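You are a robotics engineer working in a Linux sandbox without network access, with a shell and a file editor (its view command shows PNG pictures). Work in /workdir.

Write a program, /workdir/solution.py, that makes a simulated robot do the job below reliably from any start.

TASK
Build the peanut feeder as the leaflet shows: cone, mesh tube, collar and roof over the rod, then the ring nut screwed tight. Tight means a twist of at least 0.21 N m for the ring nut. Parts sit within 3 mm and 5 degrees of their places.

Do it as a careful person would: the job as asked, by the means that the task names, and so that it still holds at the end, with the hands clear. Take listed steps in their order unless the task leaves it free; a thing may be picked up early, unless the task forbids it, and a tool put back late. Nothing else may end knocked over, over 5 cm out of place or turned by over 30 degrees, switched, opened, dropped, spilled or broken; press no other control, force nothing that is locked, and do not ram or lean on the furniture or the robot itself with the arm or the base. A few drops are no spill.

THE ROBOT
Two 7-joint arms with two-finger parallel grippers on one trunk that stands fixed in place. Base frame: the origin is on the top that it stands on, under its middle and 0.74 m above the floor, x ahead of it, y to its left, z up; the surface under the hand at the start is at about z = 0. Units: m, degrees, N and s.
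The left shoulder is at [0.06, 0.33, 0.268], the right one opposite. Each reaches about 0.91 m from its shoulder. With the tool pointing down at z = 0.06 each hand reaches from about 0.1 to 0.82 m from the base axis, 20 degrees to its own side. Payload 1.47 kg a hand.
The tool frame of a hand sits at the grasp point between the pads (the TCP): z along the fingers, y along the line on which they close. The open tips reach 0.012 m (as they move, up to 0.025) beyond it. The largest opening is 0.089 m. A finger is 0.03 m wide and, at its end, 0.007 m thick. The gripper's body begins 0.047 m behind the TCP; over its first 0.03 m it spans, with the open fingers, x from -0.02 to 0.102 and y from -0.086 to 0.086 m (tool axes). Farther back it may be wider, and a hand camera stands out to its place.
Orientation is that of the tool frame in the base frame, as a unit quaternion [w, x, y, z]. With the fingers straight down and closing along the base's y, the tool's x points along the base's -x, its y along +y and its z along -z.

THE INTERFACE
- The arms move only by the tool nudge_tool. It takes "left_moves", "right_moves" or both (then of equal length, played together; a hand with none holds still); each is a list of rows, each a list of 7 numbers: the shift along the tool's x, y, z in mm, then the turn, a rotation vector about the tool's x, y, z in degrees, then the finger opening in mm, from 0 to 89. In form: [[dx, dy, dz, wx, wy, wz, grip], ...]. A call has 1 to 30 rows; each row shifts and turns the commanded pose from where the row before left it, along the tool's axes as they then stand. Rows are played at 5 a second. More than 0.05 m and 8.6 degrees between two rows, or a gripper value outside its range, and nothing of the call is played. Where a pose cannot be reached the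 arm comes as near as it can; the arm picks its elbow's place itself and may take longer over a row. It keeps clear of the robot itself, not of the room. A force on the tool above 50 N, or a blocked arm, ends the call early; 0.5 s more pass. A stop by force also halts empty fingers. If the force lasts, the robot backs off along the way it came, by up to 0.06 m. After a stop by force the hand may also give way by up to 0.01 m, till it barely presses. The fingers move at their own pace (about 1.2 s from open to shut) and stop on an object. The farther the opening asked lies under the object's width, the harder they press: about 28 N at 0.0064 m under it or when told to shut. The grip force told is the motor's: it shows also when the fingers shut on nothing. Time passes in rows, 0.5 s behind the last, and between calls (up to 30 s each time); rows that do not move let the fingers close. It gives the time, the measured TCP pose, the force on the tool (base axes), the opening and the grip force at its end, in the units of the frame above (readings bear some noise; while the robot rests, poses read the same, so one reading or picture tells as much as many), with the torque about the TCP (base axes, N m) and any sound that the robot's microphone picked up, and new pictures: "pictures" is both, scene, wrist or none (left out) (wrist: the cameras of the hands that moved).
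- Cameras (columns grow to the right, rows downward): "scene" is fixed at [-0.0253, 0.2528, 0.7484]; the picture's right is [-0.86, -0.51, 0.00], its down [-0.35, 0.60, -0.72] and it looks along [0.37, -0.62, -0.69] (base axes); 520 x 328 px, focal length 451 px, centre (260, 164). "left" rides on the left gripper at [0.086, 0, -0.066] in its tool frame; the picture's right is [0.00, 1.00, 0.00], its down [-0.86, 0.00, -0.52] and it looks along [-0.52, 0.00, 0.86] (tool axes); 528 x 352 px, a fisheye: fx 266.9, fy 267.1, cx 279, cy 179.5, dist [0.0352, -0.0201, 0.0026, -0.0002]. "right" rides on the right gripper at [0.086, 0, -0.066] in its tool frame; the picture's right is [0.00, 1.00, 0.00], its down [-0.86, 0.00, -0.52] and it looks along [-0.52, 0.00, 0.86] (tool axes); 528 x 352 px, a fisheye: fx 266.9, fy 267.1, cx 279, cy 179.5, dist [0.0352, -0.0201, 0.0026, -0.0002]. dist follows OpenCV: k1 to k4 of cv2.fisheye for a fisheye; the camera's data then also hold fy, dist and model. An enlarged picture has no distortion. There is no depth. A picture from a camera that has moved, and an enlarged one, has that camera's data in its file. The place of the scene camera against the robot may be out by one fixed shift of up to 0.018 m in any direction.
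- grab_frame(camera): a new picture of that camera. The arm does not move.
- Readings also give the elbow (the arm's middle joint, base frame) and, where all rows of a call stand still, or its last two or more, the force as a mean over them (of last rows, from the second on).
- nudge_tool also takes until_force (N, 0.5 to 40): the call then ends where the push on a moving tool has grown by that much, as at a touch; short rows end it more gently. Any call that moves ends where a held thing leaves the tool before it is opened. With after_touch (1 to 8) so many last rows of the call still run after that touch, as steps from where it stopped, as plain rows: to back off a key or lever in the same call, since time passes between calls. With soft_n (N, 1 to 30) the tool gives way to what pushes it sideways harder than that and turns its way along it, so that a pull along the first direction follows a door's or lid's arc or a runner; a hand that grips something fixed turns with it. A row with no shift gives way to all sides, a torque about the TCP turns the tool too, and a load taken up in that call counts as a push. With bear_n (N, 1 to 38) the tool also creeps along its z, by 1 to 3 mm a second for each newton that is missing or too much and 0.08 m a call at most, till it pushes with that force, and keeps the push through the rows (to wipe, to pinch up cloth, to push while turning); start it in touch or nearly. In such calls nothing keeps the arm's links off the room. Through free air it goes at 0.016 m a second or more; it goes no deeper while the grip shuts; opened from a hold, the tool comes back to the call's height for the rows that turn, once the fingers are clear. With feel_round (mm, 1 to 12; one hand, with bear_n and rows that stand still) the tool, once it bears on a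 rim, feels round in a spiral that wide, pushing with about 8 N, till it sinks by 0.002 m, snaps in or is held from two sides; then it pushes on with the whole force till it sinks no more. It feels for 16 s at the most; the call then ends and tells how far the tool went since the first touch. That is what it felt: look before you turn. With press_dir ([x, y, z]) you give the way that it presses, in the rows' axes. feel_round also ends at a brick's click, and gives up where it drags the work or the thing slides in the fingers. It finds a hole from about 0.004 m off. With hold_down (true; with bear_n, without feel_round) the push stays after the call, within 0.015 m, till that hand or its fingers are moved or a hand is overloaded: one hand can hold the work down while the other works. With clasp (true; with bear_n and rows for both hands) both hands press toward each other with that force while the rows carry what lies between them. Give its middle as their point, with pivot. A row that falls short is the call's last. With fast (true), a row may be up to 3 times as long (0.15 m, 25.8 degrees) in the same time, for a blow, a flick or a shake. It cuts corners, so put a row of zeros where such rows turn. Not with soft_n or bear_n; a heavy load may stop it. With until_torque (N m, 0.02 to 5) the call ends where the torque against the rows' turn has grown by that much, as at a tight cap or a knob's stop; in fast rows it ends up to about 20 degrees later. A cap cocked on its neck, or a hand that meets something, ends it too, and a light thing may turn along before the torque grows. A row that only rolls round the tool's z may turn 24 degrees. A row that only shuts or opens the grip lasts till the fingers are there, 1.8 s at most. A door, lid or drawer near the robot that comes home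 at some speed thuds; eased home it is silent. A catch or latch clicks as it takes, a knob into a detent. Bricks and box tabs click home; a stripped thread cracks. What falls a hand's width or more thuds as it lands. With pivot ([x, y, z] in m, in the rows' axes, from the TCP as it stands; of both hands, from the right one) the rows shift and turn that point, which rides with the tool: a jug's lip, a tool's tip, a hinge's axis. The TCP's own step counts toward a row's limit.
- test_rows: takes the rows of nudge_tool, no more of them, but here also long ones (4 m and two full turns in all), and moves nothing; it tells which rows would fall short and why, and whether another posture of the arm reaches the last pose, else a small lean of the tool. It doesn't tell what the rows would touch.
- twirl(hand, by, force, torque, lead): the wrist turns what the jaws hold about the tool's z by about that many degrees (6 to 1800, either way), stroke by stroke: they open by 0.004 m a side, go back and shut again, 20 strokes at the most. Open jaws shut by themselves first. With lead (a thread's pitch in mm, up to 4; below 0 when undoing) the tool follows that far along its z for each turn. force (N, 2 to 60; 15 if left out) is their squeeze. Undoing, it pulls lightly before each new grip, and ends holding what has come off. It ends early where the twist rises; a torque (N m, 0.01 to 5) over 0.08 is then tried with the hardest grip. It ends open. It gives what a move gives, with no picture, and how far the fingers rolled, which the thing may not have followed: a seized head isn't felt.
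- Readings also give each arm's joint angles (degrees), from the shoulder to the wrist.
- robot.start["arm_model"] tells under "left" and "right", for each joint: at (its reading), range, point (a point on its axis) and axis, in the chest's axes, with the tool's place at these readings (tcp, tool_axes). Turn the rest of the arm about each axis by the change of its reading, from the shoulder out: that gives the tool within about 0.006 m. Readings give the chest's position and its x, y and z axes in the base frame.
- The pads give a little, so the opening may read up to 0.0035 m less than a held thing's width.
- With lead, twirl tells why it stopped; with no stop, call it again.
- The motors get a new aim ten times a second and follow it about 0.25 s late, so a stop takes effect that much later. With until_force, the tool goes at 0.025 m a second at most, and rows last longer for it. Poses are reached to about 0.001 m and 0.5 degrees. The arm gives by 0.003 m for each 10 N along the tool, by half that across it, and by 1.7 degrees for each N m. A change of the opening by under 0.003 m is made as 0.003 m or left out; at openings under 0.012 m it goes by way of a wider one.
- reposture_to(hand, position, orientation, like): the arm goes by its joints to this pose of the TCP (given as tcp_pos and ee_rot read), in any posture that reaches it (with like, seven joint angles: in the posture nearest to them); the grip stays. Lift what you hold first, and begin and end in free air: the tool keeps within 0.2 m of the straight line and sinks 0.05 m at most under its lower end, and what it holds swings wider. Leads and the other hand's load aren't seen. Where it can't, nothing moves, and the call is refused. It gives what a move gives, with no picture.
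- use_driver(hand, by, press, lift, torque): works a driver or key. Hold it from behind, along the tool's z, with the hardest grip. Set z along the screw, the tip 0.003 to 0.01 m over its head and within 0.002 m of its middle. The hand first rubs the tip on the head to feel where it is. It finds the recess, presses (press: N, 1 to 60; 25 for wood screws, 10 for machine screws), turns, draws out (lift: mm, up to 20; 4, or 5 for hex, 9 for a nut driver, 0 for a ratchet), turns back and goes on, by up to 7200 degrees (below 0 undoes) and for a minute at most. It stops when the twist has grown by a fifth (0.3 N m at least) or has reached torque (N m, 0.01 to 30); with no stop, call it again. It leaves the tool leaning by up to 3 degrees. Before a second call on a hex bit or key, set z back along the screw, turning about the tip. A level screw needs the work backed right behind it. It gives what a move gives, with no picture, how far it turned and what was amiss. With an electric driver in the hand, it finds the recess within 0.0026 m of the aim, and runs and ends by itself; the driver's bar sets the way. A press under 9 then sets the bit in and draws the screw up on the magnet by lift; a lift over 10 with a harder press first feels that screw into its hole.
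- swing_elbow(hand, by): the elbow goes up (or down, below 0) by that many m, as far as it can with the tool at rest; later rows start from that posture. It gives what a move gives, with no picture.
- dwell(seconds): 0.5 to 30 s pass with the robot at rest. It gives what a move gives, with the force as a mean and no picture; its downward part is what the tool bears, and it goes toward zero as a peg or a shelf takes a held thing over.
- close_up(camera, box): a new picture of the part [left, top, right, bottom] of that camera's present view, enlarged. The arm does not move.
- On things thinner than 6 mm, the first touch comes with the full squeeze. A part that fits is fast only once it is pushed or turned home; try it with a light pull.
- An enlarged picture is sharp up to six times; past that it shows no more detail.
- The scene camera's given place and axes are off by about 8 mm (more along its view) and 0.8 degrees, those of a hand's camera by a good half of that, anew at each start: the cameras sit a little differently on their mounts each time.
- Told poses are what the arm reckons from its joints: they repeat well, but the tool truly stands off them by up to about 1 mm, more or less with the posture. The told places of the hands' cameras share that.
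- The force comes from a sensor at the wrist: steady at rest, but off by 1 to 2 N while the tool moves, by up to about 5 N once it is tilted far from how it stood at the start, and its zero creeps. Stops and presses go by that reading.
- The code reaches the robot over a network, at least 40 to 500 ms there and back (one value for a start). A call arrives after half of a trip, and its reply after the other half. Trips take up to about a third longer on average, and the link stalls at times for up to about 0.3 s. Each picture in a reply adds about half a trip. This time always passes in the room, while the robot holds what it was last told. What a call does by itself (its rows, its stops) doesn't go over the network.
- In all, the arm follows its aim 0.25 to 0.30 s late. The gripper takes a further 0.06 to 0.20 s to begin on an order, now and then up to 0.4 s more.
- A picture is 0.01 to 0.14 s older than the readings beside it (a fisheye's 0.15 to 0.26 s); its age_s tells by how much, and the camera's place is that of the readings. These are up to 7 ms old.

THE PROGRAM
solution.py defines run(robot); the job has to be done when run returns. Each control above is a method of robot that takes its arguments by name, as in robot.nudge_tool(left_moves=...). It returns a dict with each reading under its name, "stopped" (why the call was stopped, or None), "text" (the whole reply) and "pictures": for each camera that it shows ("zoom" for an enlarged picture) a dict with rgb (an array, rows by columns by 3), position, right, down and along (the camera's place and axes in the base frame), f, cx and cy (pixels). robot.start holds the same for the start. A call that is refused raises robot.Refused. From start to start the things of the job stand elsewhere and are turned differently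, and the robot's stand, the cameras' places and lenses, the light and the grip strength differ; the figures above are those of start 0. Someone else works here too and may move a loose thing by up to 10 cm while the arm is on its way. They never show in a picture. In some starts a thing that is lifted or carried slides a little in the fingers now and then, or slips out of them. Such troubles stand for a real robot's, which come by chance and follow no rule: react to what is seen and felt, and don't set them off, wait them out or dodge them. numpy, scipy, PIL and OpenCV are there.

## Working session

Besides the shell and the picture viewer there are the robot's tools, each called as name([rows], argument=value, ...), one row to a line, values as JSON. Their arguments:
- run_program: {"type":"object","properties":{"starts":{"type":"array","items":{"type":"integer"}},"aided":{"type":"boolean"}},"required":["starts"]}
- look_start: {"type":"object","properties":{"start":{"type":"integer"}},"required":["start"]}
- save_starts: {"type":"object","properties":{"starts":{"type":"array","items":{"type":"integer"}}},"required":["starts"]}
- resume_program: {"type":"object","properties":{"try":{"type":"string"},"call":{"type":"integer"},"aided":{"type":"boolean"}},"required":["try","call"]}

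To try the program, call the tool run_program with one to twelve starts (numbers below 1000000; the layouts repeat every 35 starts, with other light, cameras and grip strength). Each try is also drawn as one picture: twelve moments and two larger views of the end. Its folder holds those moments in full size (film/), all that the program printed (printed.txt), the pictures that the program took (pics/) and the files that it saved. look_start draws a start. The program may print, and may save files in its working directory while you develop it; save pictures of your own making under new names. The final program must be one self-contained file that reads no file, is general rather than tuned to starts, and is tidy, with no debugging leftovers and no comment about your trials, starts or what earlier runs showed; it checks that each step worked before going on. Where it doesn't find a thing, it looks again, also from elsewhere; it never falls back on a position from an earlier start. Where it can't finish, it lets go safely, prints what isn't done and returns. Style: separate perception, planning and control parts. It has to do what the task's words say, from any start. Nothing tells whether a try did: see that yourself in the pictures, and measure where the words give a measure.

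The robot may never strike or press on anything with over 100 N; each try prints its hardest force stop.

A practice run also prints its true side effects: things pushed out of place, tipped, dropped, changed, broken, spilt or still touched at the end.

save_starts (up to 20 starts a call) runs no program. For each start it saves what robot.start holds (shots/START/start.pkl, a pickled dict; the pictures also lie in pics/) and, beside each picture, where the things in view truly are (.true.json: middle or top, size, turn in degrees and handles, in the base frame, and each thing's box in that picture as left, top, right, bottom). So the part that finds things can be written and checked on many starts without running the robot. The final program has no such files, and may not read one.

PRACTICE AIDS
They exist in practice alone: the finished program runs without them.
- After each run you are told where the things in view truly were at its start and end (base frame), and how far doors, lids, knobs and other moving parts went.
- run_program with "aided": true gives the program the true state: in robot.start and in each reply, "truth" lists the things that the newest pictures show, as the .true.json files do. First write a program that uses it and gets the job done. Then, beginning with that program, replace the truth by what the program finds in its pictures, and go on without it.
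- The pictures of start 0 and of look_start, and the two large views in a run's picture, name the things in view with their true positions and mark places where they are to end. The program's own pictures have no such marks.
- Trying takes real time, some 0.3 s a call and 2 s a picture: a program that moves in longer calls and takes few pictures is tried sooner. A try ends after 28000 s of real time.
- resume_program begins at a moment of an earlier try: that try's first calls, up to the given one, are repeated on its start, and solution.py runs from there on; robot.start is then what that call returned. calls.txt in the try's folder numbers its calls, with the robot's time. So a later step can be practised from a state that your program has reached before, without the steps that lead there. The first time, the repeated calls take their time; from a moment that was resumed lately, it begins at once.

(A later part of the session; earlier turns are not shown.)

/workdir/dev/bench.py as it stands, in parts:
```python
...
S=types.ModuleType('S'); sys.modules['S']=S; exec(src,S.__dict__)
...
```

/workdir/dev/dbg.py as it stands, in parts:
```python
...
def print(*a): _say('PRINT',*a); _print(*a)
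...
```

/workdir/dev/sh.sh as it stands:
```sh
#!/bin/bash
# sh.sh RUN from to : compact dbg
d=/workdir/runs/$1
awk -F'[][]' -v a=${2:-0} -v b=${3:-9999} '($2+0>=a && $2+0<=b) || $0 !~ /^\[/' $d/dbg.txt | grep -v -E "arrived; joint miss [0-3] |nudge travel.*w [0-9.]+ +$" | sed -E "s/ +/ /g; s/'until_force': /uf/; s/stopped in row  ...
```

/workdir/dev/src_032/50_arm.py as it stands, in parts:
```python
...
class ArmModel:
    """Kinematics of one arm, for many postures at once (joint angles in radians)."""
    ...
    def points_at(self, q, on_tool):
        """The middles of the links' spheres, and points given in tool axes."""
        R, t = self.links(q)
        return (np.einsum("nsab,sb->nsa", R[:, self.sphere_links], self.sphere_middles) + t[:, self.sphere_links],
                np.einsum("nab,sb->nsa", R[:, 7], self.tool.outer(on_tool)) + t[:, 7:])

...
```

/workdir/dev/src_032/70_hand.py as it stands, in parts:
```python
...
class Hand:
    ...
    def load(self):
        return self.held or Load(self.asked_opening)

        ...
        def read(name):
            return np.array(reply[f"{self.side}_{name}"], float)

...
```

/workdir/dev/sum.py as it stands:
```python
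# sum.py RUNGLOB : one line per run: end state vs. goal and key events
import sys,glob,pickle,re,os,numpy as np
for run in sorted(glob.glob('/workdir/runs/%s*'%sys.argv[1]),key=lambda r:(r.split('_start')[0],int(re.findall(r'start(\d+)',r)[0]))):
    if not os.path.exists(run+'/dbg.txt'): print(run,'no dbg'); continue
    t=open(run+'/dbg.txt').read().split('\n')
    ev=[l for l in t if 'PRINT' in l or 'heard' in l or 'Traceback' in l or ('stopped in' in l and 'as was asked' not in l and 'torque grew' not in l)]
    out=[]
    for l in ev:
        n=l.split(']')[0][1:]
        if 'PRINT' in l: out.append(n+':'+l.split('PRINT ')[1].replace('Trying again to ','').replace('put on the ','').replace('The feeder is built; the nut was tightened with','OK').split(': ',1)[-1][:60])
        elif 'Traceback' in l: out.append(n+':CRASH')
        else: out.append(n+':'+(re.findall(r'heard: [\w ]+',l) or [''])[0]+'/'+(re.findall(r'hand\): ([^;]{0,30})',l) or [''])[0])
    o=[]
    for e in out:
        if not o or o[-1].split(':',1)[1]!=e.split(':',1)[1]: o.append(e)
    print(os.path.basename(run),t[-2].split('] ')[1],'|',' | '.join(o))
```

```bash
cd /workdir && bash dev/sh.sh 034_start12 0 90 200 | grep -v "fit <lambda>" | cut -c1-200 | head -70; cat dev/nw.py
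```

```text
[1] park_left_arm<work<run 16 t 4.0 p [338.6,-434.5,324.0] F [0.0,0.1,0.0] Tz 0.0 w 88.8 
[1] route to [260.0,-333.0,367.0,-90.0,-31.0,0.0] cost 0.0 min 0.0 total 0.1 cpu 0
[6] route to [360.0,-173.0,367.0,-60.0,-31.0,0.0] cost 1.2 min 1.2 total 1.3 cpu 2
[9] route to [280.0,11.0,474.0,90.0,-19.0,0.0] cost 1.6 min 1.2 total 1.8 cpu 3
[13] room -0.548 0.745 [([0.46,-0.165],2),([0.3,0.355],-1)]
[13] route to [170.0,-419.0,306.0,-39.0,0.0,0.0] cost 0.9 min 0.9 total 3.2 cpu 5
[16] route to [418.0,-244.0,212.0,146.0,-30.0,0.0] cost 0.4 min 0.4 total 3.4 cpu 6
[18] arrived; joint miss 6 [ 38. 1. -36. 119. 18. 86. -149.]
[19] PRINT Trying again to measure the dish: the dish is not where it was.
[19] route to [337.0,-130.0,302.0,36.0,12.0,0.0] cost 0.8 min 0.8 total 1.4 cpu 7
[22] route to [456.0,-270.0,212.0,139.0,-30.0,0.0] cost 0.4 min 0.4 total 0.8 cpu 8
[23] arrived; joint miss 4 [ 36. 8. -40. 112. 22. 88. -150.]
[24] route to [375.0,-155.0,256.0,29.0,12.0,0.0] cost 0.8 min 0.8 total 1.6 cpu 8
[26] route to [389.0,-248.0,243.0,-61.0,25.0,0.0] cost 0.0 min 0.0 total 0.1 cpu 9
[28] fit calibrate dish [344.7,-171.2,0.1] match 0.75 err [-1.3,0.8,0.1] tilt 0.0/0
[28] mount [-2.6,-1.9,0.7] [-0.15 0.07 -0.28] sd [0.28 0.42 0.38 0.05 0.05 0.1 ]
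[28] fit calibrate collar [239.2,-403.8,-0.0] match 0.92 err [-1.8,0.2,-0.0] tilt 0.1/0
[28] fit calibrate roof [371.6,-373.6,-0.2] match 0.93 err [-1.4,1.4,-0.2] tilt 0.1/0
[28] fit calibrate ring nut [239.7,-323.5,11.8] match 0.73 err [-0.7,-0.0,0.0] tilt 104.1/104 yaw -114/-114.0
[28] fit calibrate cone [533.3,124.0,-0.0] match 0.92 err [-0.7,-0.9,-0.5] tilt 0.2/0
[28] fit calibrate mesh tube [222.0,-3.6,-0.2] match 0.72 err [-0.2,-1.4,-0.2] tilt 0.3/0
[28] fit calibrate dish [344.7,-170.9,-0.1] match 0.77 err [-1.2,1.0,-0.1] tilt 0.1/0
[28] room -0.548 0.74 [([0.46,-0.16],2),([0.295,0.355],0)]
[28] NOWAY from [ 0.39 -0.249 0.243 -60.865 25.341 -0.426] [ 18. -18. -17. 132. 18. 77. 57.] min cost 319.4 [ 0.477 0.067 0.197 -135. 28. 0. ]
[28] PRINT Trying again to put on the cone: no room for the arm.
[28] route to [480.0,69.0,298.0,44.0,-12.0,0.0] cost 0.8 min 0.8 total 1.0 cpu 17
[31] NOWAY from [ 0.479 0.07 0.298 43.792 -12.454 -0.427] [38. 10. 7. 97. -2. 61. 1.] min cost 319.5 [ 0.476 0.068 0.197 -135. 28. 0. ]
[31] PRINT Trying again to put on the cone: no room for the arm.
[31] route to [479.0,69.0,298.0,44.0,-12.0,0.0] cost 0.8 min 0.8 total 0.9 cpu 24
[34] NOWAY from [ 0.479 0.069 0.298 43.701 -12.046 0.118] [38. 10. 7. 96. -1. 62. 1.] min cost 319.5 [ 0.476 0.068 0.197 -135. 28. 0. ]
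[34] PRINT Trying again to put on the cone: no room for the arm.
[34] route to [479.0,69.0,298.0,44.0,-12.0,0.0] cost 0.8 min 0.8 total 0.9 cpu 31
[37] NOWAY from [ 0.479 0.069 0.298 44.209 -12.051 0.064] [38. 10. 7. 96. -1. 62. 0.] min cost 319.5 [ 0.476 0.068 0.197 -135. 28. 0. ]
[37] PRINT Trying again to put on the cone: no room for the arm.
[37] route to [479.0,70.0,298.0,44.0,-12.0,0.0] cost 0.8 min 0.8 total 0.9 cpu 38
[40] NOWAY from [ 0.479 0.07 0.299 44.043 -11.853 -0.088] [38. 10. 7. 96. -1. 62. 1.] min cost 319.5 [ 0.476 0.068 0.197 -135. 28. 0. ]
[40] PRINT Trying again to put on the cone: no room for the arm.
[40] route to [479.0,69.0,298.0,44.0,-12.0,0.0] cost 0.8 min 0.8 total 0.9 cpu 43
[43] NOWAY from [ 0.48 0.069 0.298 44.043 -11.853 -0.088] [38. 10. 7. 96. -1. 62. 0.] min cost 319.5 [ 0.476 0.068 0.197 -135. 28. 0. ]
[43] PRINT Trying again to put on the cone: no room for the arm.
[43] route to [479.0,69.0,298.0,44.0,-12.0,0.0] cost 0.8 min 0.8 total 0.9 cpu 50
[46] NOWAY from [ 0.479 0.07 0.299 43.418 -11.811 -0.131] [38. 10. 7. 96. -2. 62. 1.] min cost 319.5 [ 0.476 0.068 0.197 -135. 28. 0. ]
[46] PRINT Trying again to put on the cone: no room for the arm.
[46] route to [479.0,69.0,298.0,44.0,-12.0,0.0] cost 0.8 min 0.8 total 0.9 cpu 58
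[49] NOWAY from [ 0.479 0.069 0.299 43.93 -12.323 -0.142] [38. 10. 7. 97. -1. 61. 0.] min cost 319.5 [ 0.476 0.068 0.197 -135. 28. 0. ]
[49] PRINT Trying again to put on the cone: no room for the arm.
[49] route to [479.0,70.0,298.0,44.0,-12.0,0.0] cost 0.8 min 0.8 total 0.9 cpu 66
[52] NOWAY from [ 0.479 0.07 0.298 43.99 -11.817 0.431] [37. 10. 7. 96. -1. 62. 0.] min cost 319.5 [ 0.476 0.068 0.197 -135. 28. 0. ]
[52] PRINT Trying again to put on the cone: no room for the arm.
[52] route to [479.0,69.0,298.0,44.0,-12.0,0.0] cost 0.8 min 0.8 total 0.9 cpu 71
[55] NOWAY from [ 0.479 0.069 0.298 44.043 -11.853 -0.088] [38. 10. 7. 96. -1. 62. 0.] min cost 319.5 [ 0.476 0.068 0.197 -135. 28. 0. ]
[55] PRINT Trying again to put on the cone: no room for the arm.
[55] route to [479.0,69.0,298.0,44.0,-12.0,0.0] cost 0.8 min 0.8 total 0.9 cpu 78
[58] NOWAY from [ 0.478 0.07 0.298 43.93 -12.323 -0.142] [38. 10. 7. 97. -1. 61. 1.] min cost 319.5 [ 0.476 0.068 0.197 -135. 28. 0. ]
[58] PRINT Trying again to put on the cone: no room for the arm.
[58] route to [479.0,69.0,298.0,44.0,-12.0,0.0] cost 0.8 min 0.8 total 0.9 cpu 84
[61] NOWAY from [ 0.48 0.069 0.298 43.937 -11.857 -0.078] [38. 10. 7. 96. -1. 62. 0.] min cost 319.5 [ 0.476 0.068 0.197 -135. 28. 0. ]
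[61] PRINT Trying again to put on the cone: no room for the arm.
[61] route to [479.0,69.0,298.0,44.0,-12.0,0.0] cost 0.8 min 0.8 total 0.9 cpu 92
[64] NOWAY from [ 0.48 0.071 0.298 43.937 -11.857 -0.078] [38. 10. 7. 96. -2. 62. 1.] min cost 319.5 [ 0.476 0.068 0.197 -135. 28. 0. ]
[64] PRINT Trying again to put on the cone: no room for the arm.
[64] route to [479.0,69.0,298.0,44.0,-12.0,0.0] cost 0.8 min 0.8 total 0.9 cpu 100
[67] NOWAY from [ 0.48 0.069 0.298 43.985 -12.282 0.366] [37. 10. 7. 97. -1. 61. 0.] min cost 319.5 [ 0.476 0.068 0.197 -135. 28. 0. ]
[67] PRINT Trying again to put on the cone: no room for the arm.
[67] route to [479.0,69.0,298.0,44.0,-12.0,0.0] cost 0.8 min 0.8 total 0.9 cpu 108
[70] NOWAY from [ 0.479 0.07 0.298 43.418 -11.811 -0.131] [38. 10. 7. 96. -2. 62. 1.] min cost 319.5 [ 0.476 0.068 0.197 -135. 28. 0. ]
[70] PRINT Trying again to put on the cone: no room for the arm.
[70] route to [479.0,69.0,298.0,44.0,-12.0,0.0] cost 0.8 min 0.8 total 0.9 cpu 114
[73] NOWAY from [ 0.479 0.069 0.298 43.937 -11.857 -0.078] [38. 10. 7. 96. -1. 62. 0.] min cost 319.5 [ 0.476 0.068 0.197 -135. 28. 0. ]
[73] PRINT Trying again to put on the cone: no room for the arm.
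import sys; from bench import *
np.set_printoptions(precision=3,suppress=True,linewidth=170)
def state(g,k=0):
    run=runs(g)[-1]; d=pickle.load(open(run+'/noway.pkl','rb'))[k]; st=pickle.load(open(run+'/log.pkl','rb'))[0][2]; F=lambda f:S.Frame(*f)
    room=S.Room(*d['walls'],[S.Leaflet(F(f),w) for f,w in d['leaflets']],d['bare'],{SH[n]:F(f) for n,f in d['places'].items()},[(SH[n],h) for n,h in d['stack']])
    o,n,f=d['load']; return S.Planner(S.ArmModel(st,'right'),room),d,S.Load(o,n and SH[n],f and F(f)),[SH[n] for n in d['touching']]
def why(pl,q,way,load,touch=()):
    rec={}; f=pl.slacks
    def g(q,load,touching=(),floor=0):
        r=f(q,load,touching,floor)
        for k,v in r.items(): rec[k]=min(rec.get(k,1),v.min())
        return r
    pl.slacks=g; q2,l=pl.play(q,way[None],load,touch); del pl.slacks
    return q2[0],{'least':round(1000*l[0]),**{k:round(1000*v) for k,v in rec.items() if v<.005}}
if __name__=='__main__':
    pl,d,load,touch=state(sys.argv[1]); q,start=d['q'],d['start']
    print({k:round(1000*v[0]) for k,v in pl.slacks(q[None],load).items()})
    for i in np.argsort(d['costs'])[:3]:
        st=d['stretches'][i]; print('cost %.1f'%d['costs'][i],st[0],st[-1])
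        for w in list(pl.ways(start,st[0],load))[::7]:
            q2,r=why(pl,q,w,load); print('   ',r,np.degrees(q2).round(),why(pl,q2,S.yawed(st,w[-1,3]-st[0,3]),load,touch)[1])
```

```bash
cd /workdir && grep -n "blocked" runs/034_start22/dbg.txt | cut -c1-260; grep -E "room " runs/034_start22/dbg.txt | head; python3 dev/sum.py 034
```

```text
462:[360]    nudge roll<bear<tighten 2 {'bear_n': 28.0} t 731.7 p [188.8, -227.1, 190.8] F [-1.0, -0.9, 1.2] Tz 0.01 w 5.5 stopped in row 2 (right hand): the arm was blocked (arm near the robot's body); the commanded pose is now the measured one 
463:[361]    nudge roll<bear<tighten 2 {'bear_n': 28.0} t 732.6 p [188.7, -227.2, 190.7] F [-0.3, -0.4, 0.3] Tz 0.01 w 5.5 stopped in row 1 (right hand): the arm was blocked (arm near the robot's body); the commanded pose is now the measured one 
464:[362]    nudge roll<bear<tighten 2 {'bear_n': 28.0} t 733.5 p [188.7, -227.2, 190.7] F [0.5, 0.1, 0.1] Tz 0.02 w 5.5 stopped in row 1 (right hand): the arm was blocked (arm near the robot's body); the commanded pose is now the measured one 
466:[364]    nudge roll<bear<tighten 2 {'bear_n': 28.0} t 735.8 p [189.9, -228.5, 191.0] F [-1.5, 1.1, -0.1] Tz 0.0 w 5.5 stopped in row 2 (right hand): the arm was blocked (forearm on something outside); the commanded pose is now the measured one 
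467:[365]    nudge roll<bear<tighten 2 {'bear_n': 28.0} t 736.7 p [189.9, -228.6, 191.0] F [-1.0, 1.2, -0.1] Tz 0.02 w 5.5 stopped in row 1 (right hand): the arm was blocked (forearm on something outside); the commanded pose is now the measured one 
468:[366]    nudge roll<bear<tighten 2 {'bear_n': 28.0} t 737.6 p [189.9, -228.6, 191.0] F [-0.9, 1.3, -0.1] Tz 0.02 w 5.5 stopped in row 1 (right hand): the arm was blocked (forearm on something outside); the commanded pose is now the measured one 
469:[367]    nudge roll<bear<tighten 2 {'bear_n': 28.0} t 738.4 p [189.9, -228.6, 191.0] F [-0.8, 1.3, -0.2] Tz 0.02 w 5.5 stopped in row 1 (right hand): the arm was blocked (forearm on something outside); the commanded pose is now the measured one 
470:[368]    nudge roll<bear<tighten 2 {'bear_n': 28.0} t 739.2 p [189.9, -228.6, 191.0] F [-0.8, 1.4, -0.3] Tz 0.02 w 5.5 stopped in row 1 (right hand): the arm was blocked (forearm on something outside); the commanded pose is now the measured one 
471:[369]    nudge roll<bear<tighten 2 {'bear_n': 28.0} t 740.0 p [189.9, -228.6, 191.0] F [-0.9, 1.2, -0.3] Tz 0.01 w 5.5 stopped in row 1 (right hand): the arm was blocked (forearm on something outside); the commanded pose is now the measured one 
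472:[370]    nudge roll<bear<tighten 2 {'bear_n': 28.0} t 740.8 p [189.9, -228.6, 191.0] F [-0.7, 1.2, -0.4] Tz 0.02 w 5.5 stopped in row 1 (right hand): the arm was blocked (forearm on something outside); the commanded pose is now the measured one 
473:[371]    nudge roll<bear<tighten 2 {'bear_n': 28.0} t 741.7 p [189.9, -228.6, 191.0] F [-0.6, 1.4, 0.3] Tz 0.02 w 5.5 stopped in row 1 (right hand): the arm was blocked (forearm on something outside); the commanded pose is now the measured one 
474:[372]    nudge roll<bear<tighten 2 {'bear_n': 28.0} t 742.6 p [189.9, -228.6, 191.0] F [-0.6, 1.4, 0.3] Tz 0.02 w 5.5 stopped in row 1 (right hand): the arm was blocked (forearm on something outside); the commanded pose is now the measured one 
475:[373]    nudge roll<bear<tighten 2 {'bear_n': 28.0} t 743.5 p [189.8, -228.6, 191.0] F [-0.7, 1.5, 0.3] Tz 0.02 w 5.5 stopped in row 1 (right hand): the arm was blocked (forearm on something outside); the commanded pose is now the measured one 
476:[374]    nudge roll<bear<tighten 2 {'bear_n': 28.0} t 744.3 p [189.8, -228.7, 191.0] F [-0.5, 1.5, 0.1] Tz 0.03 w 5.5 stopped in row 1 (right hand): the arm was blocked (forearm on something outside); the commanded pose is now the measured one 
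477:[375]    nudge roll<bear<tighten 2 {'bear_n': 28.0} t 745.2 p [189.8, -228.7, 191.0] F [-0.6, 1.3, 0.1] Tz 0.02 w 5.5 stopped in row 1 (right hand): the arm was blocked (forearm on something outside); the commanded pose is now the measured one 
478:[376]    nudge roll<bear<tighten 2 {'bear_n': 28.0} t 746.1 p [189.8, -228.7, 190.9] F [-0.7, 1.5, 0.2] Tz 0.03 w 5.5 stopped in row 1 (right hand): the arm was blocked (forearm on something outside); the commanded pose is now the measured one 
479:[377]    nudge roll<bear<tighten 2 {'bear_n': 28.0} t 747.0 p [189.8, -228.7, 190.9] F [-0.6, 1.4, 0.4] Tz 0.03 w 5.5 stopped in row 1 (right hand): the arm was blocked (forearm on something outside); the commanded pose is now the measured one 
480:[378]    nudge roll<bear<tighten 2 {'bear_n': 28.0} t 747.8 p [189.8, -228.7, 190.9] F [-0.5, 1.4, 0.3] Tz 0.02 w 5.5 stopped in row 1 (right hand): the arm was blocked (forearm on something outside); the commanded pose is now the measured one 
481:[379]    nudge roll<bear<tighten 2 {'bear_n': 28.0} t 748.7 p [189.8, -228.7, 190.9] F [-0.4, 1.5, 0.3] Tz 0.02 w 5.5 stopped in row 1 (right hand): the arm was blocked (forearm on something outside); the commanded pose is now the measured one 
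482:[380]    nudge roll<bear<tighten 2 {'bear_n': 28.0} t 749.6 p [189.8, -228.7, 190.9] F [-0.4, 1.5, 0.2] Tz 0.02 w 5.5 stopped in row 1 (right hand): the arm was blocked (forearm on something outside); the commanded pose is now the measured one 
483:[381]    nudge roll<bear<tighten 2 {'bear_n': 28.0} t 750.4 p [189.8, -228.7, 190.9] F [-0.5, 1.4, 0.2] Tz 0.02 w 5.5 stopped in row 1 (right hand): the arm was blocked (forearm on something outside); the commanded pose is now the measured one 
484:[382]    nudge roll<bear<tighten 2 {'bear_n': 28.0} t 751.2 p [189.8, -228.7, 190.9] F [-0.5, 1.5, 0.2] Tz 0.02 w 5.5 stopped in row 1 (right hand): the arm was blocked (forearm on something outside); the commanded pose is now the measured one 
485:[383]    nudge roll<bear<tighten 2 {'bear_n': 28.0} t 752.1 p [189.8, -228.7, 190.9] F [-0.2, 1.4, 0.2] Tz 0.03 w 5.5 stopped in row 1 (right hand): the arm was blocked (forearm on something outside); the commanded pose is now the measured one 
486:[384]    nudge roll<bear<tighten 2 {'bear_n': 28.0} t 752.9 p [189.8, -228.7, 190.9] F [-0.3, 1.4, 0.1] Tz 0.02 w 5.5 stopped in row 1 (right hand): the arm was blocked (forearm on something outside); the commanded pose is now the measured one 
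487:[385]    nudge roll<bear<tighten 2 {'bear_n': 28.0} t 753.8 p [189.8, -228.7, 190.9] F [-0.5, 1.5, 0.1] Tz 0.03 w 5.5 stopped in row 1 (right hand): the arm was blocked (forearm on something outside); the commanded pose is now the measured one 
492:[390]    nudge roll<screw<tighten 4  t 760.8 p [203.0, -234.5, 191.1] F [0.1, 0.4, -0.1] Tz 0.0 w 40.0 stopped in row 2 (right hand): the arm was blocked (forearm on something outside); the commanded pose is now the measured one 
493:[391]    nudge go<screw<tighten 12 {'until_force': 8} t 763.1 p [202.9, -235.3, 191.5] F [0.2, 0.2, -0.6] Tz 0.0 w 40.0 stopped in row 4 (right hand): the arm was blocked (forearm on something outside); the commanded pose is now the measured one 
494:[391] PRINT Trying again to tighten the nut: the hand did not get through (stopped in row 4 (right hand): the arm was blocked (forearm on something outside); the commanded pose is now the measured one).
514:[408]    nudge roll<screw<tighten 4  t 793.0 p [199.9, -235.3, 189.5] F [0.3, 0.1, -0.7] Tz 0.0 w 39.6 stopped in row 4 (right hand): the arm was blocked (forearm on something outside); the commanded pose is now the measured one 
519:[413]    nudge roll<screw<tighten 4  t 803.7 p [199.7, -232.8, 189.4] F [0.1, 0.3, -0.6] Tz 0.01 w 40.0 stopped in row 4 (right hand): the arm was blocked (forearm on something outside); the commanded pose is now the measured one 
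524:[418]    nudge roll<screw<tighten 4  t 813.1 p [199.5, -233.2, 188.9] F [0.2, 0.3, -0.5] Tz 0.01 w 39.6 stopped in row 4 (right hand): the arm was blocked (forearm on something outside); the commanded pose is now the measured one 
529:[423]    nudge roll<screw<tighten 4  t 823.2 p [199.9, -233.2, 188.1] F [-0.1, 0.5, -0.3] Tz 0.01 w 40.0 stopped in row 4 (right hand): the arm was blocked (forearm on something outside); the commanded pose is now the measured one 
534:[428]    nudge roll<screw<tighten 4  t 832.5 p [199.6, -233.6, 188.9] F [0.1, 0.0, -0.4] Tz 0.0 w 39.6 stopped in row 4 (right hand): the arm was blocked (forearm on something outside); the commanded pose is now the measured one 
539:[433]    nudge roll<screw<tighten 4  t 842.5 p [200.0, -233.5, 188.1] F [-0.2, 0.3, -0.3] Tz 0.0 w 40.0 stopped in row 4 (right hand): the arm was blocked (forearm on something outside); the commanded pose is now the measured one 
544:[438]    nudge roll<screw<tighten 4  t 851.6 p [200.9, -234.6, 188.0] F [0.3, 0.1, -0.5] Tz 0.0 w 39.6 stopped in row 4 (right hand): the arm was blocked (forearm on something outside); the commanded pose is now the measured one 
549:[443]    nudge roll<screw<tighten 4  t 862.4 p [200.6, -234.0, 188.0] F [-0.2, 0.5, -1.0] Tz 0.0 w 40.0 stopped in row 4 (right hand): the arm was blocked (forearm on something outside); the commanded pose is now the measured one 
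554:[448]    nudge roll<screw<tighten 4  t 871.8 p [199.2, -233.0, 187.3] F [-0.2, 0.4, -0.6] Tz 0.0 w 39.6 stopped in row 4 (right hand): the arm was blocked (forearm on something outside); the commanded pose is now the measured one 
564:[458]    nudge roll<screw<tighten 4  t 891.0 p [198.8, -231.8, 188.4] F [-0.2, 0.5, 0.0] Tz 0.0 w 39.6 stopped in row 4 (right hand): the arm was blocked (forearm on something outside); the commanded pose is now the measured one 
569:[463]    nudge roll<screw<tighten 4  t 900.8 p [199.1, -232.1, 187.0] F [-0.3, 0.3, -0.6] Tz -0.01 w 40.0 stopped in row 4 (right hand): the arm was blocked (forearm on something outside); the commanded pose is now the measured one 
574:[468]    nudge roll<screw<tighten 4  t 910.2 p [199.5, -233.1, 186.5] F [0.2, 0.2, -0.3] Tz 0.0 w 39.6 stopped in row 4 (right hand): the arm was blocked (forearm on something outside); the commanded pose is now the measured one 
584:[478]    nudge roll<screw<tighten 4  t 928.3 p [199.2, -231.0, 186.7] F [0.1, 0.6, -0.4] Tz 0.0 w 39.6 stopped in row 4 (right hand): the arm was blocked (forearm on something outside); the commanded pose is now the measured one 
[23] room -0.498 0.7 [([0.5, -0.045], 2), ([0.47, 0.495], 6)]
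[36] room -0.493 0.695 [([0.495, -0.045], 0), ([0.48, 0.495], 4)]
034_start2 cpu 63 | 287:OK 0.34 N m.
034_start3 cpu 137 | 63:/the held thing left the tool | 64:the mesh tube slipped out of the fingers. | 84:the rod does not show where it should. | 116:/the held thing left the tool | 117:the mesh tube slipped out of the fingers. | 219:/the held thing left the tool | 220:the ring nut slipped out of the fingers. | 411:OK 0.33 N m.
034_start8 cpu 89 | 310:OK 0.34 N m.
034_start12 cpu 148 | 19:the dish is not where it was. | 28:no room for the arm. | 85:could not cone. Not done: cone, mesh tube, collar, roof, rin
034_start22 cpu 162 | 84:heard: thud/the held thing left the tool | 85:the cone slipped out of the fingers. | 255:the hand did not get through (fell short). | 360:/the arm was blocked (arm near  | 364:/the arm was blocked (forearm o | 391:the hand did not get through (stopped in row 4 (right hand): | 408:/the arm was blocked (forearm o | 506:OK 0.38 N m.
034_start29 cpu 87 | 306:OK 0.33 N m.
```

```bash
cd /workdir && python3 - <<'E'
import pickle,numpy as np
L=pickle.load(open('/workdir/runs/034_start22/log.pkl','rb'))
for i in list(range(300,366))+list(range(386,420)):
    n,kw,r=L[i]
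    if 'right_joint angles' in r and n not in('grab_frame','close_up'):
        rows=kw.get('right_moves',[[0]*7]); s=np.sum(rows,0)
        if n!='nudge_tool' or abs(s[5])>1 or r['stopped']: print(i,n[:5],'roll %.0f'%s[5],kw.get('bear_n',''),r['right_joint angles'],r['right_elbow'],r['right_tcp_pos'],(r['stopped'] or '')[40:80])
E
grep -E "route to|arrived" runs/034_start22/dbg.txt | tail -14 | cut -c1-250
```

```text
302 nudge roll -186  [-23.6, -25.5, 21.6, 136.1, 2.9, 63.5, -124.3] [-0.007, -0.28, 0.5539] [0.4303, -0.3473, 0.2581] 
310 nudge roll 0  [-29.4, -14.1, 29.4, 174.0, -1.3, 14.1, -118.9] [0.049, -0.294, 0.5632] [0.3234, -0.3621, 0.0259]  on the tool changed by as much as was a
314 nudge roll 38  [-24.3, -44.0, 57.6, 105.2, 16.2, 115.8, -54.5] [-0.0891, -0.2138, 0.4979] [0.2143, -0.0782, 0.3759] 
317 repos roll 0  [-31.1, -46.4, 59.0, 105.5, 15.7, 118.2, -36.5] [-0.0821, -0.192, 0.49] [0.2265, -0.0984, 0.371] 
318 repos roll 0  [-33.2, -43.8, 60.4, 106.3, 12.6, 118.9, -13.4] [-0.0692, -0.1911, 0.4979] [0.2367, -0.1191, 0.367] 
319 repos roll 0  [-41.3, -47.4, 61.8, 106.4, 12.8, 121.7, 3.3] [-0.0589, -0.1639, 0.484] [0.2454, -0.1393, 0.364] 
320 repos roll 0  [-45.4, -46.2, 63.4, 106.9, 10.8, 123.1, 24.5] [-0.0429, -0.1582, 0.4879] [0.2524, -0.1591, 0.3612] 
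321 repos roll 0  [-51.6, -47.8, 64.9, 107.3, 10.0, 125.1, 43.6] [-0.0281, -0.1422, 0.4811] [0.2574, -0.1786, 0.3582] 
322 repos roll 0  [-56.3, -48.3, 74.4, 109.8, 7.4, 126.8, 61.2] [-0.0141, -0.1281, 0.474] [0.2481, -0.1842, 0.3281] 
323 repos roll 0  [-61.2, -49.3, 83.6, 112.0, 5.1, 128.7, 78.3] [-0.0001, -0.1139, 0.464] [0.2377, -0.1912, 0.3031] 
324 repos roll 0  [-65.7, -48.3, 93.6, 114.4, 2.2, 130.5, 97.9] [0.0171, -0.107, 0.46] [0.2254, -0.1996, 0.2839] 
325 repos roll 0  [-69.2, -51.4, 101.8, 116.9, -0.3, 132.2, 112.8] [0.0251, -0.092, 0.443] [0.2124, -0.2073, 0.2686] 
326 repos roll 0  [-74.1, -48.8, 112.3, 119.3, -3.3, 133.8, 133.4] [0.043, -0.092, 0.4461] [0.201, -0.2144, 0.2592] 
331 nudge roll -2  [-79.3, -58.4, 120.3, 118.4, 5.8, 126.3, 133.3] [0.0559, -0.0631, 0.3989] [0.2021, -0.2162, 0.177] 
333 nudge roll -0  [-79.7, -59.6, 121.1, 118.0, 7.0, 125.7, 133.0] [0.056, -0.06, 0.393] [0.2012, -0.215, 0.1675] e on the tool changed by as much as was 
336 nudge roll 1  [-37.3, -47.9, 41.4, 106.9, 20.5, 120.9, 135.1] [-0.0709, -0.1871, 0.494] [0.2534, -0.1659, 0.419] 
342 repos roll 0  [-33.6, -53.0, 33.5, 112.9, 21.2, 117.4, 120.0] [-0.0969, -0.191, 0.4791] [0.2469, -0.1877, 0.4213] 
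343 repos roll 0  [-29.9, -58.4, 24.9, 119.2, 22.4, 114.1, 104.2] [-0.1242, -0.1992, 0.462] [0.237, -0.2099, 0.4241] 
344 repos roll 0  [-26.5, -63.4, 16.7, 125.2, 23.3, 111.0, 88.2] [-0.148, -0.2098, 0.4438] [0.2272, -0.232, 0.4249] 
345 repos roll 0  [-18.0, -67.6, 18.6, 135.9, 22.7, 106.2, 71.2] [-0.1741, -0.2361, 0.4261] [0.2159, -0.2216, 0.3688] 
346 repos roll 0  [-10.1, -72.0, 20.5, 146.7, 22.2, 101.8, 53.6] [-0.1959, -0.2659, 0.405] [0.2018, -0.2206, 0.3106] 
347 repos roll 0  [-1.2, -76.0, 21.8, 157.5, 21.4, 97.0, 37.1] [-0.2121, -0.3049, 0.3859] [0.1886, -0.2267, 0.2525] 
349 nudge roll 21  [-7.0, -80.7, 26.7, 160.8, 26.4, 97.9, 53.0] [-0.2169, -0.272, 0.362] [0.1882, -0.2272, 0.2304] 
352 nudge roll 69 5 [-13.6, -88.7, 35.0, 166.3, 35.5, 99.8, 114.1] [-0.2172, -0.232, 0.3179] [0.1886, -0.227, 0.1921] e grew by the amount asked; the commande
358 nudge roll 3 25.0 [-8.4, -86.1, 32.9, 167.3, 33.3, 96.4, 120.5] [-0.2222, -0.2601, 0.332] [0.1889, -0.2268, 0.1907] 
359 nudge roll 3 26.5 [-2.3, -82.7, 29.8, 167.9, 29.7, 92.8, 128.4] [-0.2239, -0.2932, 0.3501] [0.189, -0.2269, 0.1907] 
360 nudge roll 1 28.0 [-2.3, -82.6, 29.7, 167.9, 29.6, 92.9, 128.4] [-0.2229, -0.292, 0.3511] [0.1888, -0.2271, 0.1908] as blocked (arm near the robot's body); 
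361 nudge roll 3 28.0 [-2.3, -82.7, 29.7, 167.9, 29.6, 92.9, 128.4] [-0.224, -0.2931, 0.3512] [0.1887, -0.2272, 0.1907] as blocked (arm near the robot's body); 
362 nudge roll 3 28.0 [-2.3, -82.7, 29.7, 167.9, 29.6, 92.9, 128.3] [-0.224, -0.2931, 0.3512] [0.1887, -0.2272, 0.1907] as blocked (arm near the robot's body); 
363 nudge roll 3 28.0 [3.0, -79.5, 26.9, 168.1, 26.3, 89.9, 135.6] [-0.22, -0.3212, 0.3668] [0.1894, -0.2264, 0.1909] 
364 nudge roll 3 28.0 [4.2, -79.0, 25.1, 168.5, 25.1, 89.3, 137.7] [-0.219, -0.3278, 0.3701] [0.1899, -0.2285, 0.191] as blocked (forearm on something outside
365 nudge roll 3 28.0 [4.2, -79.0, 25.1, 168.5, 25.1, 89.3, 137.7] [-0.2191, -0.328, 0.3711] [0.1899, -0.2286, 0.191] as blocked (forearm on something outside
390 nudge roll -90  [0.7, -76.4, 25.2, 168.0, 24.9, 87.1, 127.3] [-0.214, -0.3109, 0.3831] [0.203, -0.2345, 0.1911] as blocked (forearm on something outside
391 nudge roll -83  [0.5, -76.8, 25.4, 168.0, 24.9, 87.3, 115.4] [-0.215, -0.31, 0.381] [0.2029, -0.2353, 0.1915] as blocked (forearm on something outside
393 nudge roll -19  [-17.1, -40.5, 71.4, 117.2, 12.4, 104.1, 130.4] [-0.095, -0.2301, 0.5022] [0.1904, -0.0646, 0.2755] 
396 repos roll 0  [-17.3, -46.7, 57.7, 121.3, 15.0, 103.9, 110.2] [-0.1117, -0.2301, 0.4901] [0.2222, -0.1054, 0.3044] 
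397 repos roll 0  [-17.1, -53.1, 43.8, 125.7, 17.5, 103.4, 90.1] [-0.132, -0.233, 0.4741] [0.2382, -0.1479, 0.3352] 
398 repos roll 0  [-19.0, -60.3, 30.9, 129.6, 20.8, 103.6, 68.3] [-0.1511, -0.2289, 0.4519] [0.2417, -0.1875, 0.3644] 
399 repos roll 0  [-14.7, -65.4, 28.5, 138.8, 21.4, 101.2, 46.1] [-0.173, -0.2431, 0.4319] [0.2261, -0.2027, 0.3282] 
400 repos roll 0  [-9.6, -70.3, 25.5, 148.1, 21.7, 98.6, 25.0] [-0.1919, -0.2643, 0.4111] [0.2111, -0.2174, 0.2915] 
401 repos roll 0  [-6.9, -75.7, 23.7, 156.9, 23.0, 96.9, 2.0] [-0.2079, -0.2771, 0.3869] [0.1984, -0.2303, 0.252] 
403 nudge roll 39  [-18.6, -83.3, 30.4, 159.3, 30.7, 101.1, 31.2] [-0.202, -0.214, 0.3471] [0.1986, -0.2308, 0.232] 
406 nudge roll 51 5 [-19.3, -89.3, 36.7, 165.6, 37.5, 100.5, 79.2] [-0.2059, -0.2041, 0.3141] [0.1985, -0.2313, 0.1919] 
408 nudge roll -90  [1.3, -77.4, 25.8, 168.3, 24.8, 87.6, 9.5] [-0.216, -0.3129, 0.3779] [0.1999, -0.2353, 0.1895] as blocked (forearm on something outside
409 nudge roll -3  [2.5, -76.4, 25.6, 167.6, 24.6, 87.8, 7.7] [-0.2139, -0.319, 0.383] [0.198, -0.2308, 0.192] 
411 nudge roll 90 5 [-20.3, -89.7, 37.0, 165.6, 38.0, 101.1, 78.1] [-0.2038, -0.199, 0.3118] [0.1983, -0.2314, 0.191] 
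413 nudge roll -90  [1.3, -76.9, 25.7, 168.2, 25.3, 87.6, 7.3] [-0.215, -0.313, 0.38] [0.1997, -0.2328, 0.1894] as blocked (forearm on something outside
414 nudge roll -2  [1.9, -76.9, 25.4, 167.9, 25.0, 87.9, 6.5] [-0.2151, -0.3169, 0.3809] [0.1984, -0.231, 0.1914] 
416 nudge roll 90 5 [-18.9, -89.1, 36.8, 165.7, 37.4, 100.3, 79.5] [-0.2059, -0.205, 0.3151] [0.198, -0.2309, 0.1909] 
418 nudge roll -90  [1.2, -76.9, 25.8, 168.3, 25.3, 87.6, 11.2] [-0.2151, -0.3131, 0.3801] [0.1995, -0.2332, 0.1889] as blocked (forearm on something outside
419 nudge roll -5  [2.9, -76.2, 24.9, 168.0, 24.5, 87.2, 7.7] [-0.214, -0.3221, 0.384] [0.1989, -0.2309, 0.191] 
[316] route to [201.0, -214.0, 259.0, -135.0, -96.0, 0.0] cost 0.0 min 0.0 total 2.6 JOINTS [[-24, -44, 58, 105, 16, 116, -54], [-53, -49, 65, 107, 10, 125, 42], [-74, -48, 113, 119, -3, 134, 134]] cpu 148
[327] arrived; joint miss 1 [-74. -49. 112. 119.  -3. 134. 133.]
[335] route to [254.0, -166.0, 419.0, -135.0, -15.0, 0.0] cost 3.3 min 3.3 total 3.4  cpu 151
[336] arrived; joint miss 3 [-37. -48.  41. 107.  20. 121. 135.]
[338] route to [254.0, -165.0, 418.0, -135.0, -15.0, 0.0] cost 3.3 min 3.3 total 3.3  cpu 152
[339] arrived; joint miss 0 [-38. -48.  42. 107.  20. 121. 135.]
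[341] route to [189.0, -227.0, 253.0, -30.0, 0.0, 0.0] cost 5.0 min 4.9 total 12.1 JOINTS [[-38, -48, 42, 107, 20, 121, 135], [-27, -64, 17, 125, 24, 111, 88], [-2, -76, 22, 157, 22, 97, 36]] cpu 155
[348] arrived; joint miss 1 [ -1. -76.  22. 158.  21.  97.  37.]
[392] route to [190.0, -65.0, 276.0, -90.0, -35.0, 0.0] cost 3.4 min 3.4 total 6.7  cpu 157
[393] arrived; joint miss 2 [-17. -40.  71. 117.  12. 104. 130.]
[395] route to [199.0, -230.0, 253.0, -0.0, 0.0, 0.0] cost 3.2 min 3.2 total 7.2 JOINTS [[-17, -40, 71, 117, 12, 104, 130], [-18, -60, 31, 130, 20, 103, 69], [-7, -75, 24, 157, 23, 97, 3]] cpu 160
[402] arrived; joint miss 1 [ -7. -76.  24. 157.  23.  97.   2.]
[503] route to [171.0, -287.0, 425.0, -118.0, 10.0, 0.0] cost 3.3 min 3.2 total 3.7  cpu 161
[504] arrived; joint miss 0 [-24. -68.   5. 128.  16. 118. 104.]
```

```bash
cd /workdir && ls runs/034_start22/film | head -20; ls dev shots | head -100
```

```text
00_0s.png
01_38s.png
02_61s.png
03_103s.png
04_153s.png
05_207s.png
06_289s.png
07_373s.png
08_516s.png
09_750s.png
10_833s.png
11_967s.png
dev:
a.png
b.png
base.py
bench.py
build.sh
caps.py
carve.py
dbg.py
dimfit.py
dims0.py
dims1.py
dims2.py
dims3.py
e1.py
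e10.py
e11.py
e12.py
e13.py
e2.py
e3.py
e4.py
e5.py
e6.py
e7.py
e8.py
e9.py
ed.py
ev.py
fake.py
kin.py
lay.py
lib.py
log.py
low.py
m0.png
m12.png
m24.png
mk.py
mk.sh
mont.py
nut.py
nw.py
rect.py
replay.py
sh.sh
slips.py
src_024
src_025
src_027
src_028
src_032
src_v1
src_v2
sum.py
sv.py
t1.py
t2.py
t3.py
t4.py
t_arm.py
t_b.py
t_body.py
t_cal.py
t_dim.py
t_el.py
t_grip.py
t_held.py
t_lay.py
t_left.py
t_map.py
t_mesh.py
t_nutstat.py
t_plan.py
t_res.py
t_rt.py
t_seat.py
t_self.py
t_self2.py
t_self3.py
t_show.py
t_spot.py
t_tube.py
t_tum.py
t_wall.py
t_why.py
tab.py
vf.py
vp.py
x.py
x1.py
x2.py
x3.py
z10.py

shots:
0
1
10
11
```

View /workdir/runs/034_start22/film.png

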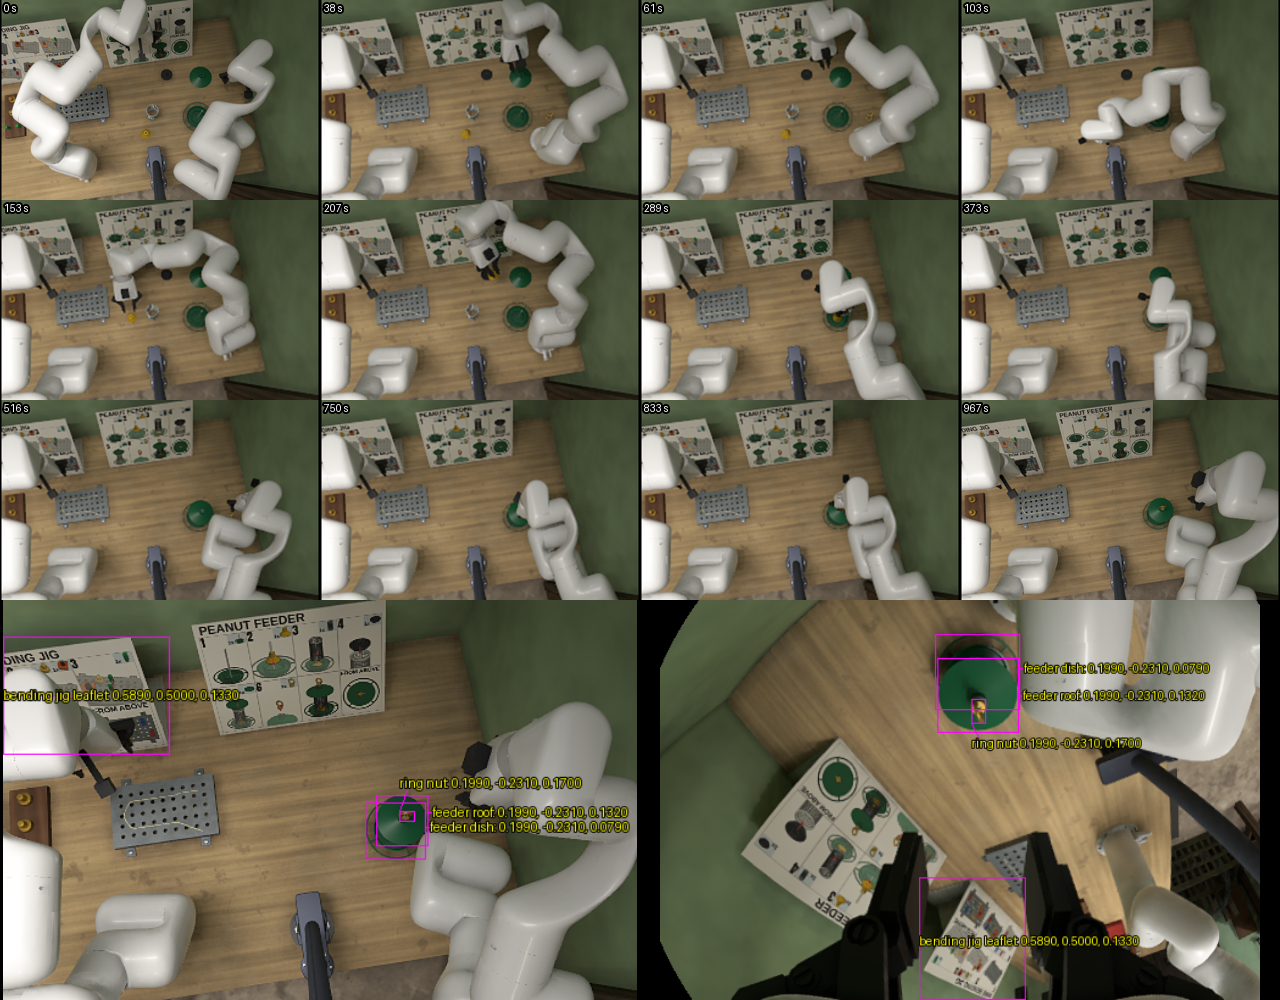

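```bash
cd /workdir && cat > dev/t_blk.py <<'E'
from bench import *
np.set_printoptions(precision=3,suppress=True,linewidth=170)
for run in sorted(glob.glob('/workdir/runs/0[1-9]*')):
    try: L=pickle.load(open(run+'/log.pkl','rb'))
    except Exception: continue
    if 'arm_model' not in L[0][2]: continue
    arm=S.ArmModel(L[0][2],'right'); last=None
    import re
    try: wall=float(re.findall(r'room (\S+)',open(run+'/dbg.txt').read())[-1])
    except Exception: wall=np.nan
    best=(9,)
    for i,(n,kw,r) in enumerate(L):
        if 'right_joint angles' not in r: continue
        q=np.radians(r['right_joint angles']); P=arm.points_at(q[None],np.zeros((1,3)))[0][0]; y=P[:,1]-arm.sphere_radii; k=y.argmin()
        blk='blocked' in (r.get('stopped') or '')
        if blk:
            s=(re.findall(r'blocked \((.*?)\)',r['stopped']) or [''])[0]
            if (s,round(y[k],2))!=last: print(run[-11:],i,s,'wall',wall,'gap %.0f'%(1000*(y[k]-wall)),'link',arm.sphere_links[k],P[k],np.degrees(q).round())
            last=(s,round(y[k],2))
        elif P[k,0]<-.1: best=min(best,(y[k]-wall,i,P[k].round(3).tolist()))
    if best[0]<.09: print('   free',run[-11:],'gap %.0f'%(1000*best[0]),best[1:])
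E
cd dev && OMP_NUM_THREADS=1 python3 t_blk.py
```

```text
   free 025_start22 gap 59 (69, [-0.134, -0.389, 0.502])
030_start29 1 upper arm on something outside wall nan gap nan link 3 [ 0.266 -0.465  0.435] [141. -65. -28. 164. -47. 109. -38.]
031_start29 1 forearm on something outside wall nan gap nan link 4 [ 0.225 -0.491  0.474] [111. -41. -44. 142. -25.  97.   9.]
034_start22 360 arm near the robot's body wall -0.493 gap 81 link 4 [-0.221 -0.367  0.393] [ -2. -83.  30. 168.  30.  93. 128.]
034_start22 364 forearm on something outside wall -0.493 gap 43 link 4 [-0.207 -0.405  0.406] [  4. -79.  25. 168.  25.  89. 138.]
034_start22 390 forearm on something outside wall -0.493 gap 60 link 4 [-0.205 -0.388  0.418] [  1. -76.  25. 168.  25.  87. 127.]
   free 034_start22 gap 43 (473, [-0.2, -0.405, 0.418])
```

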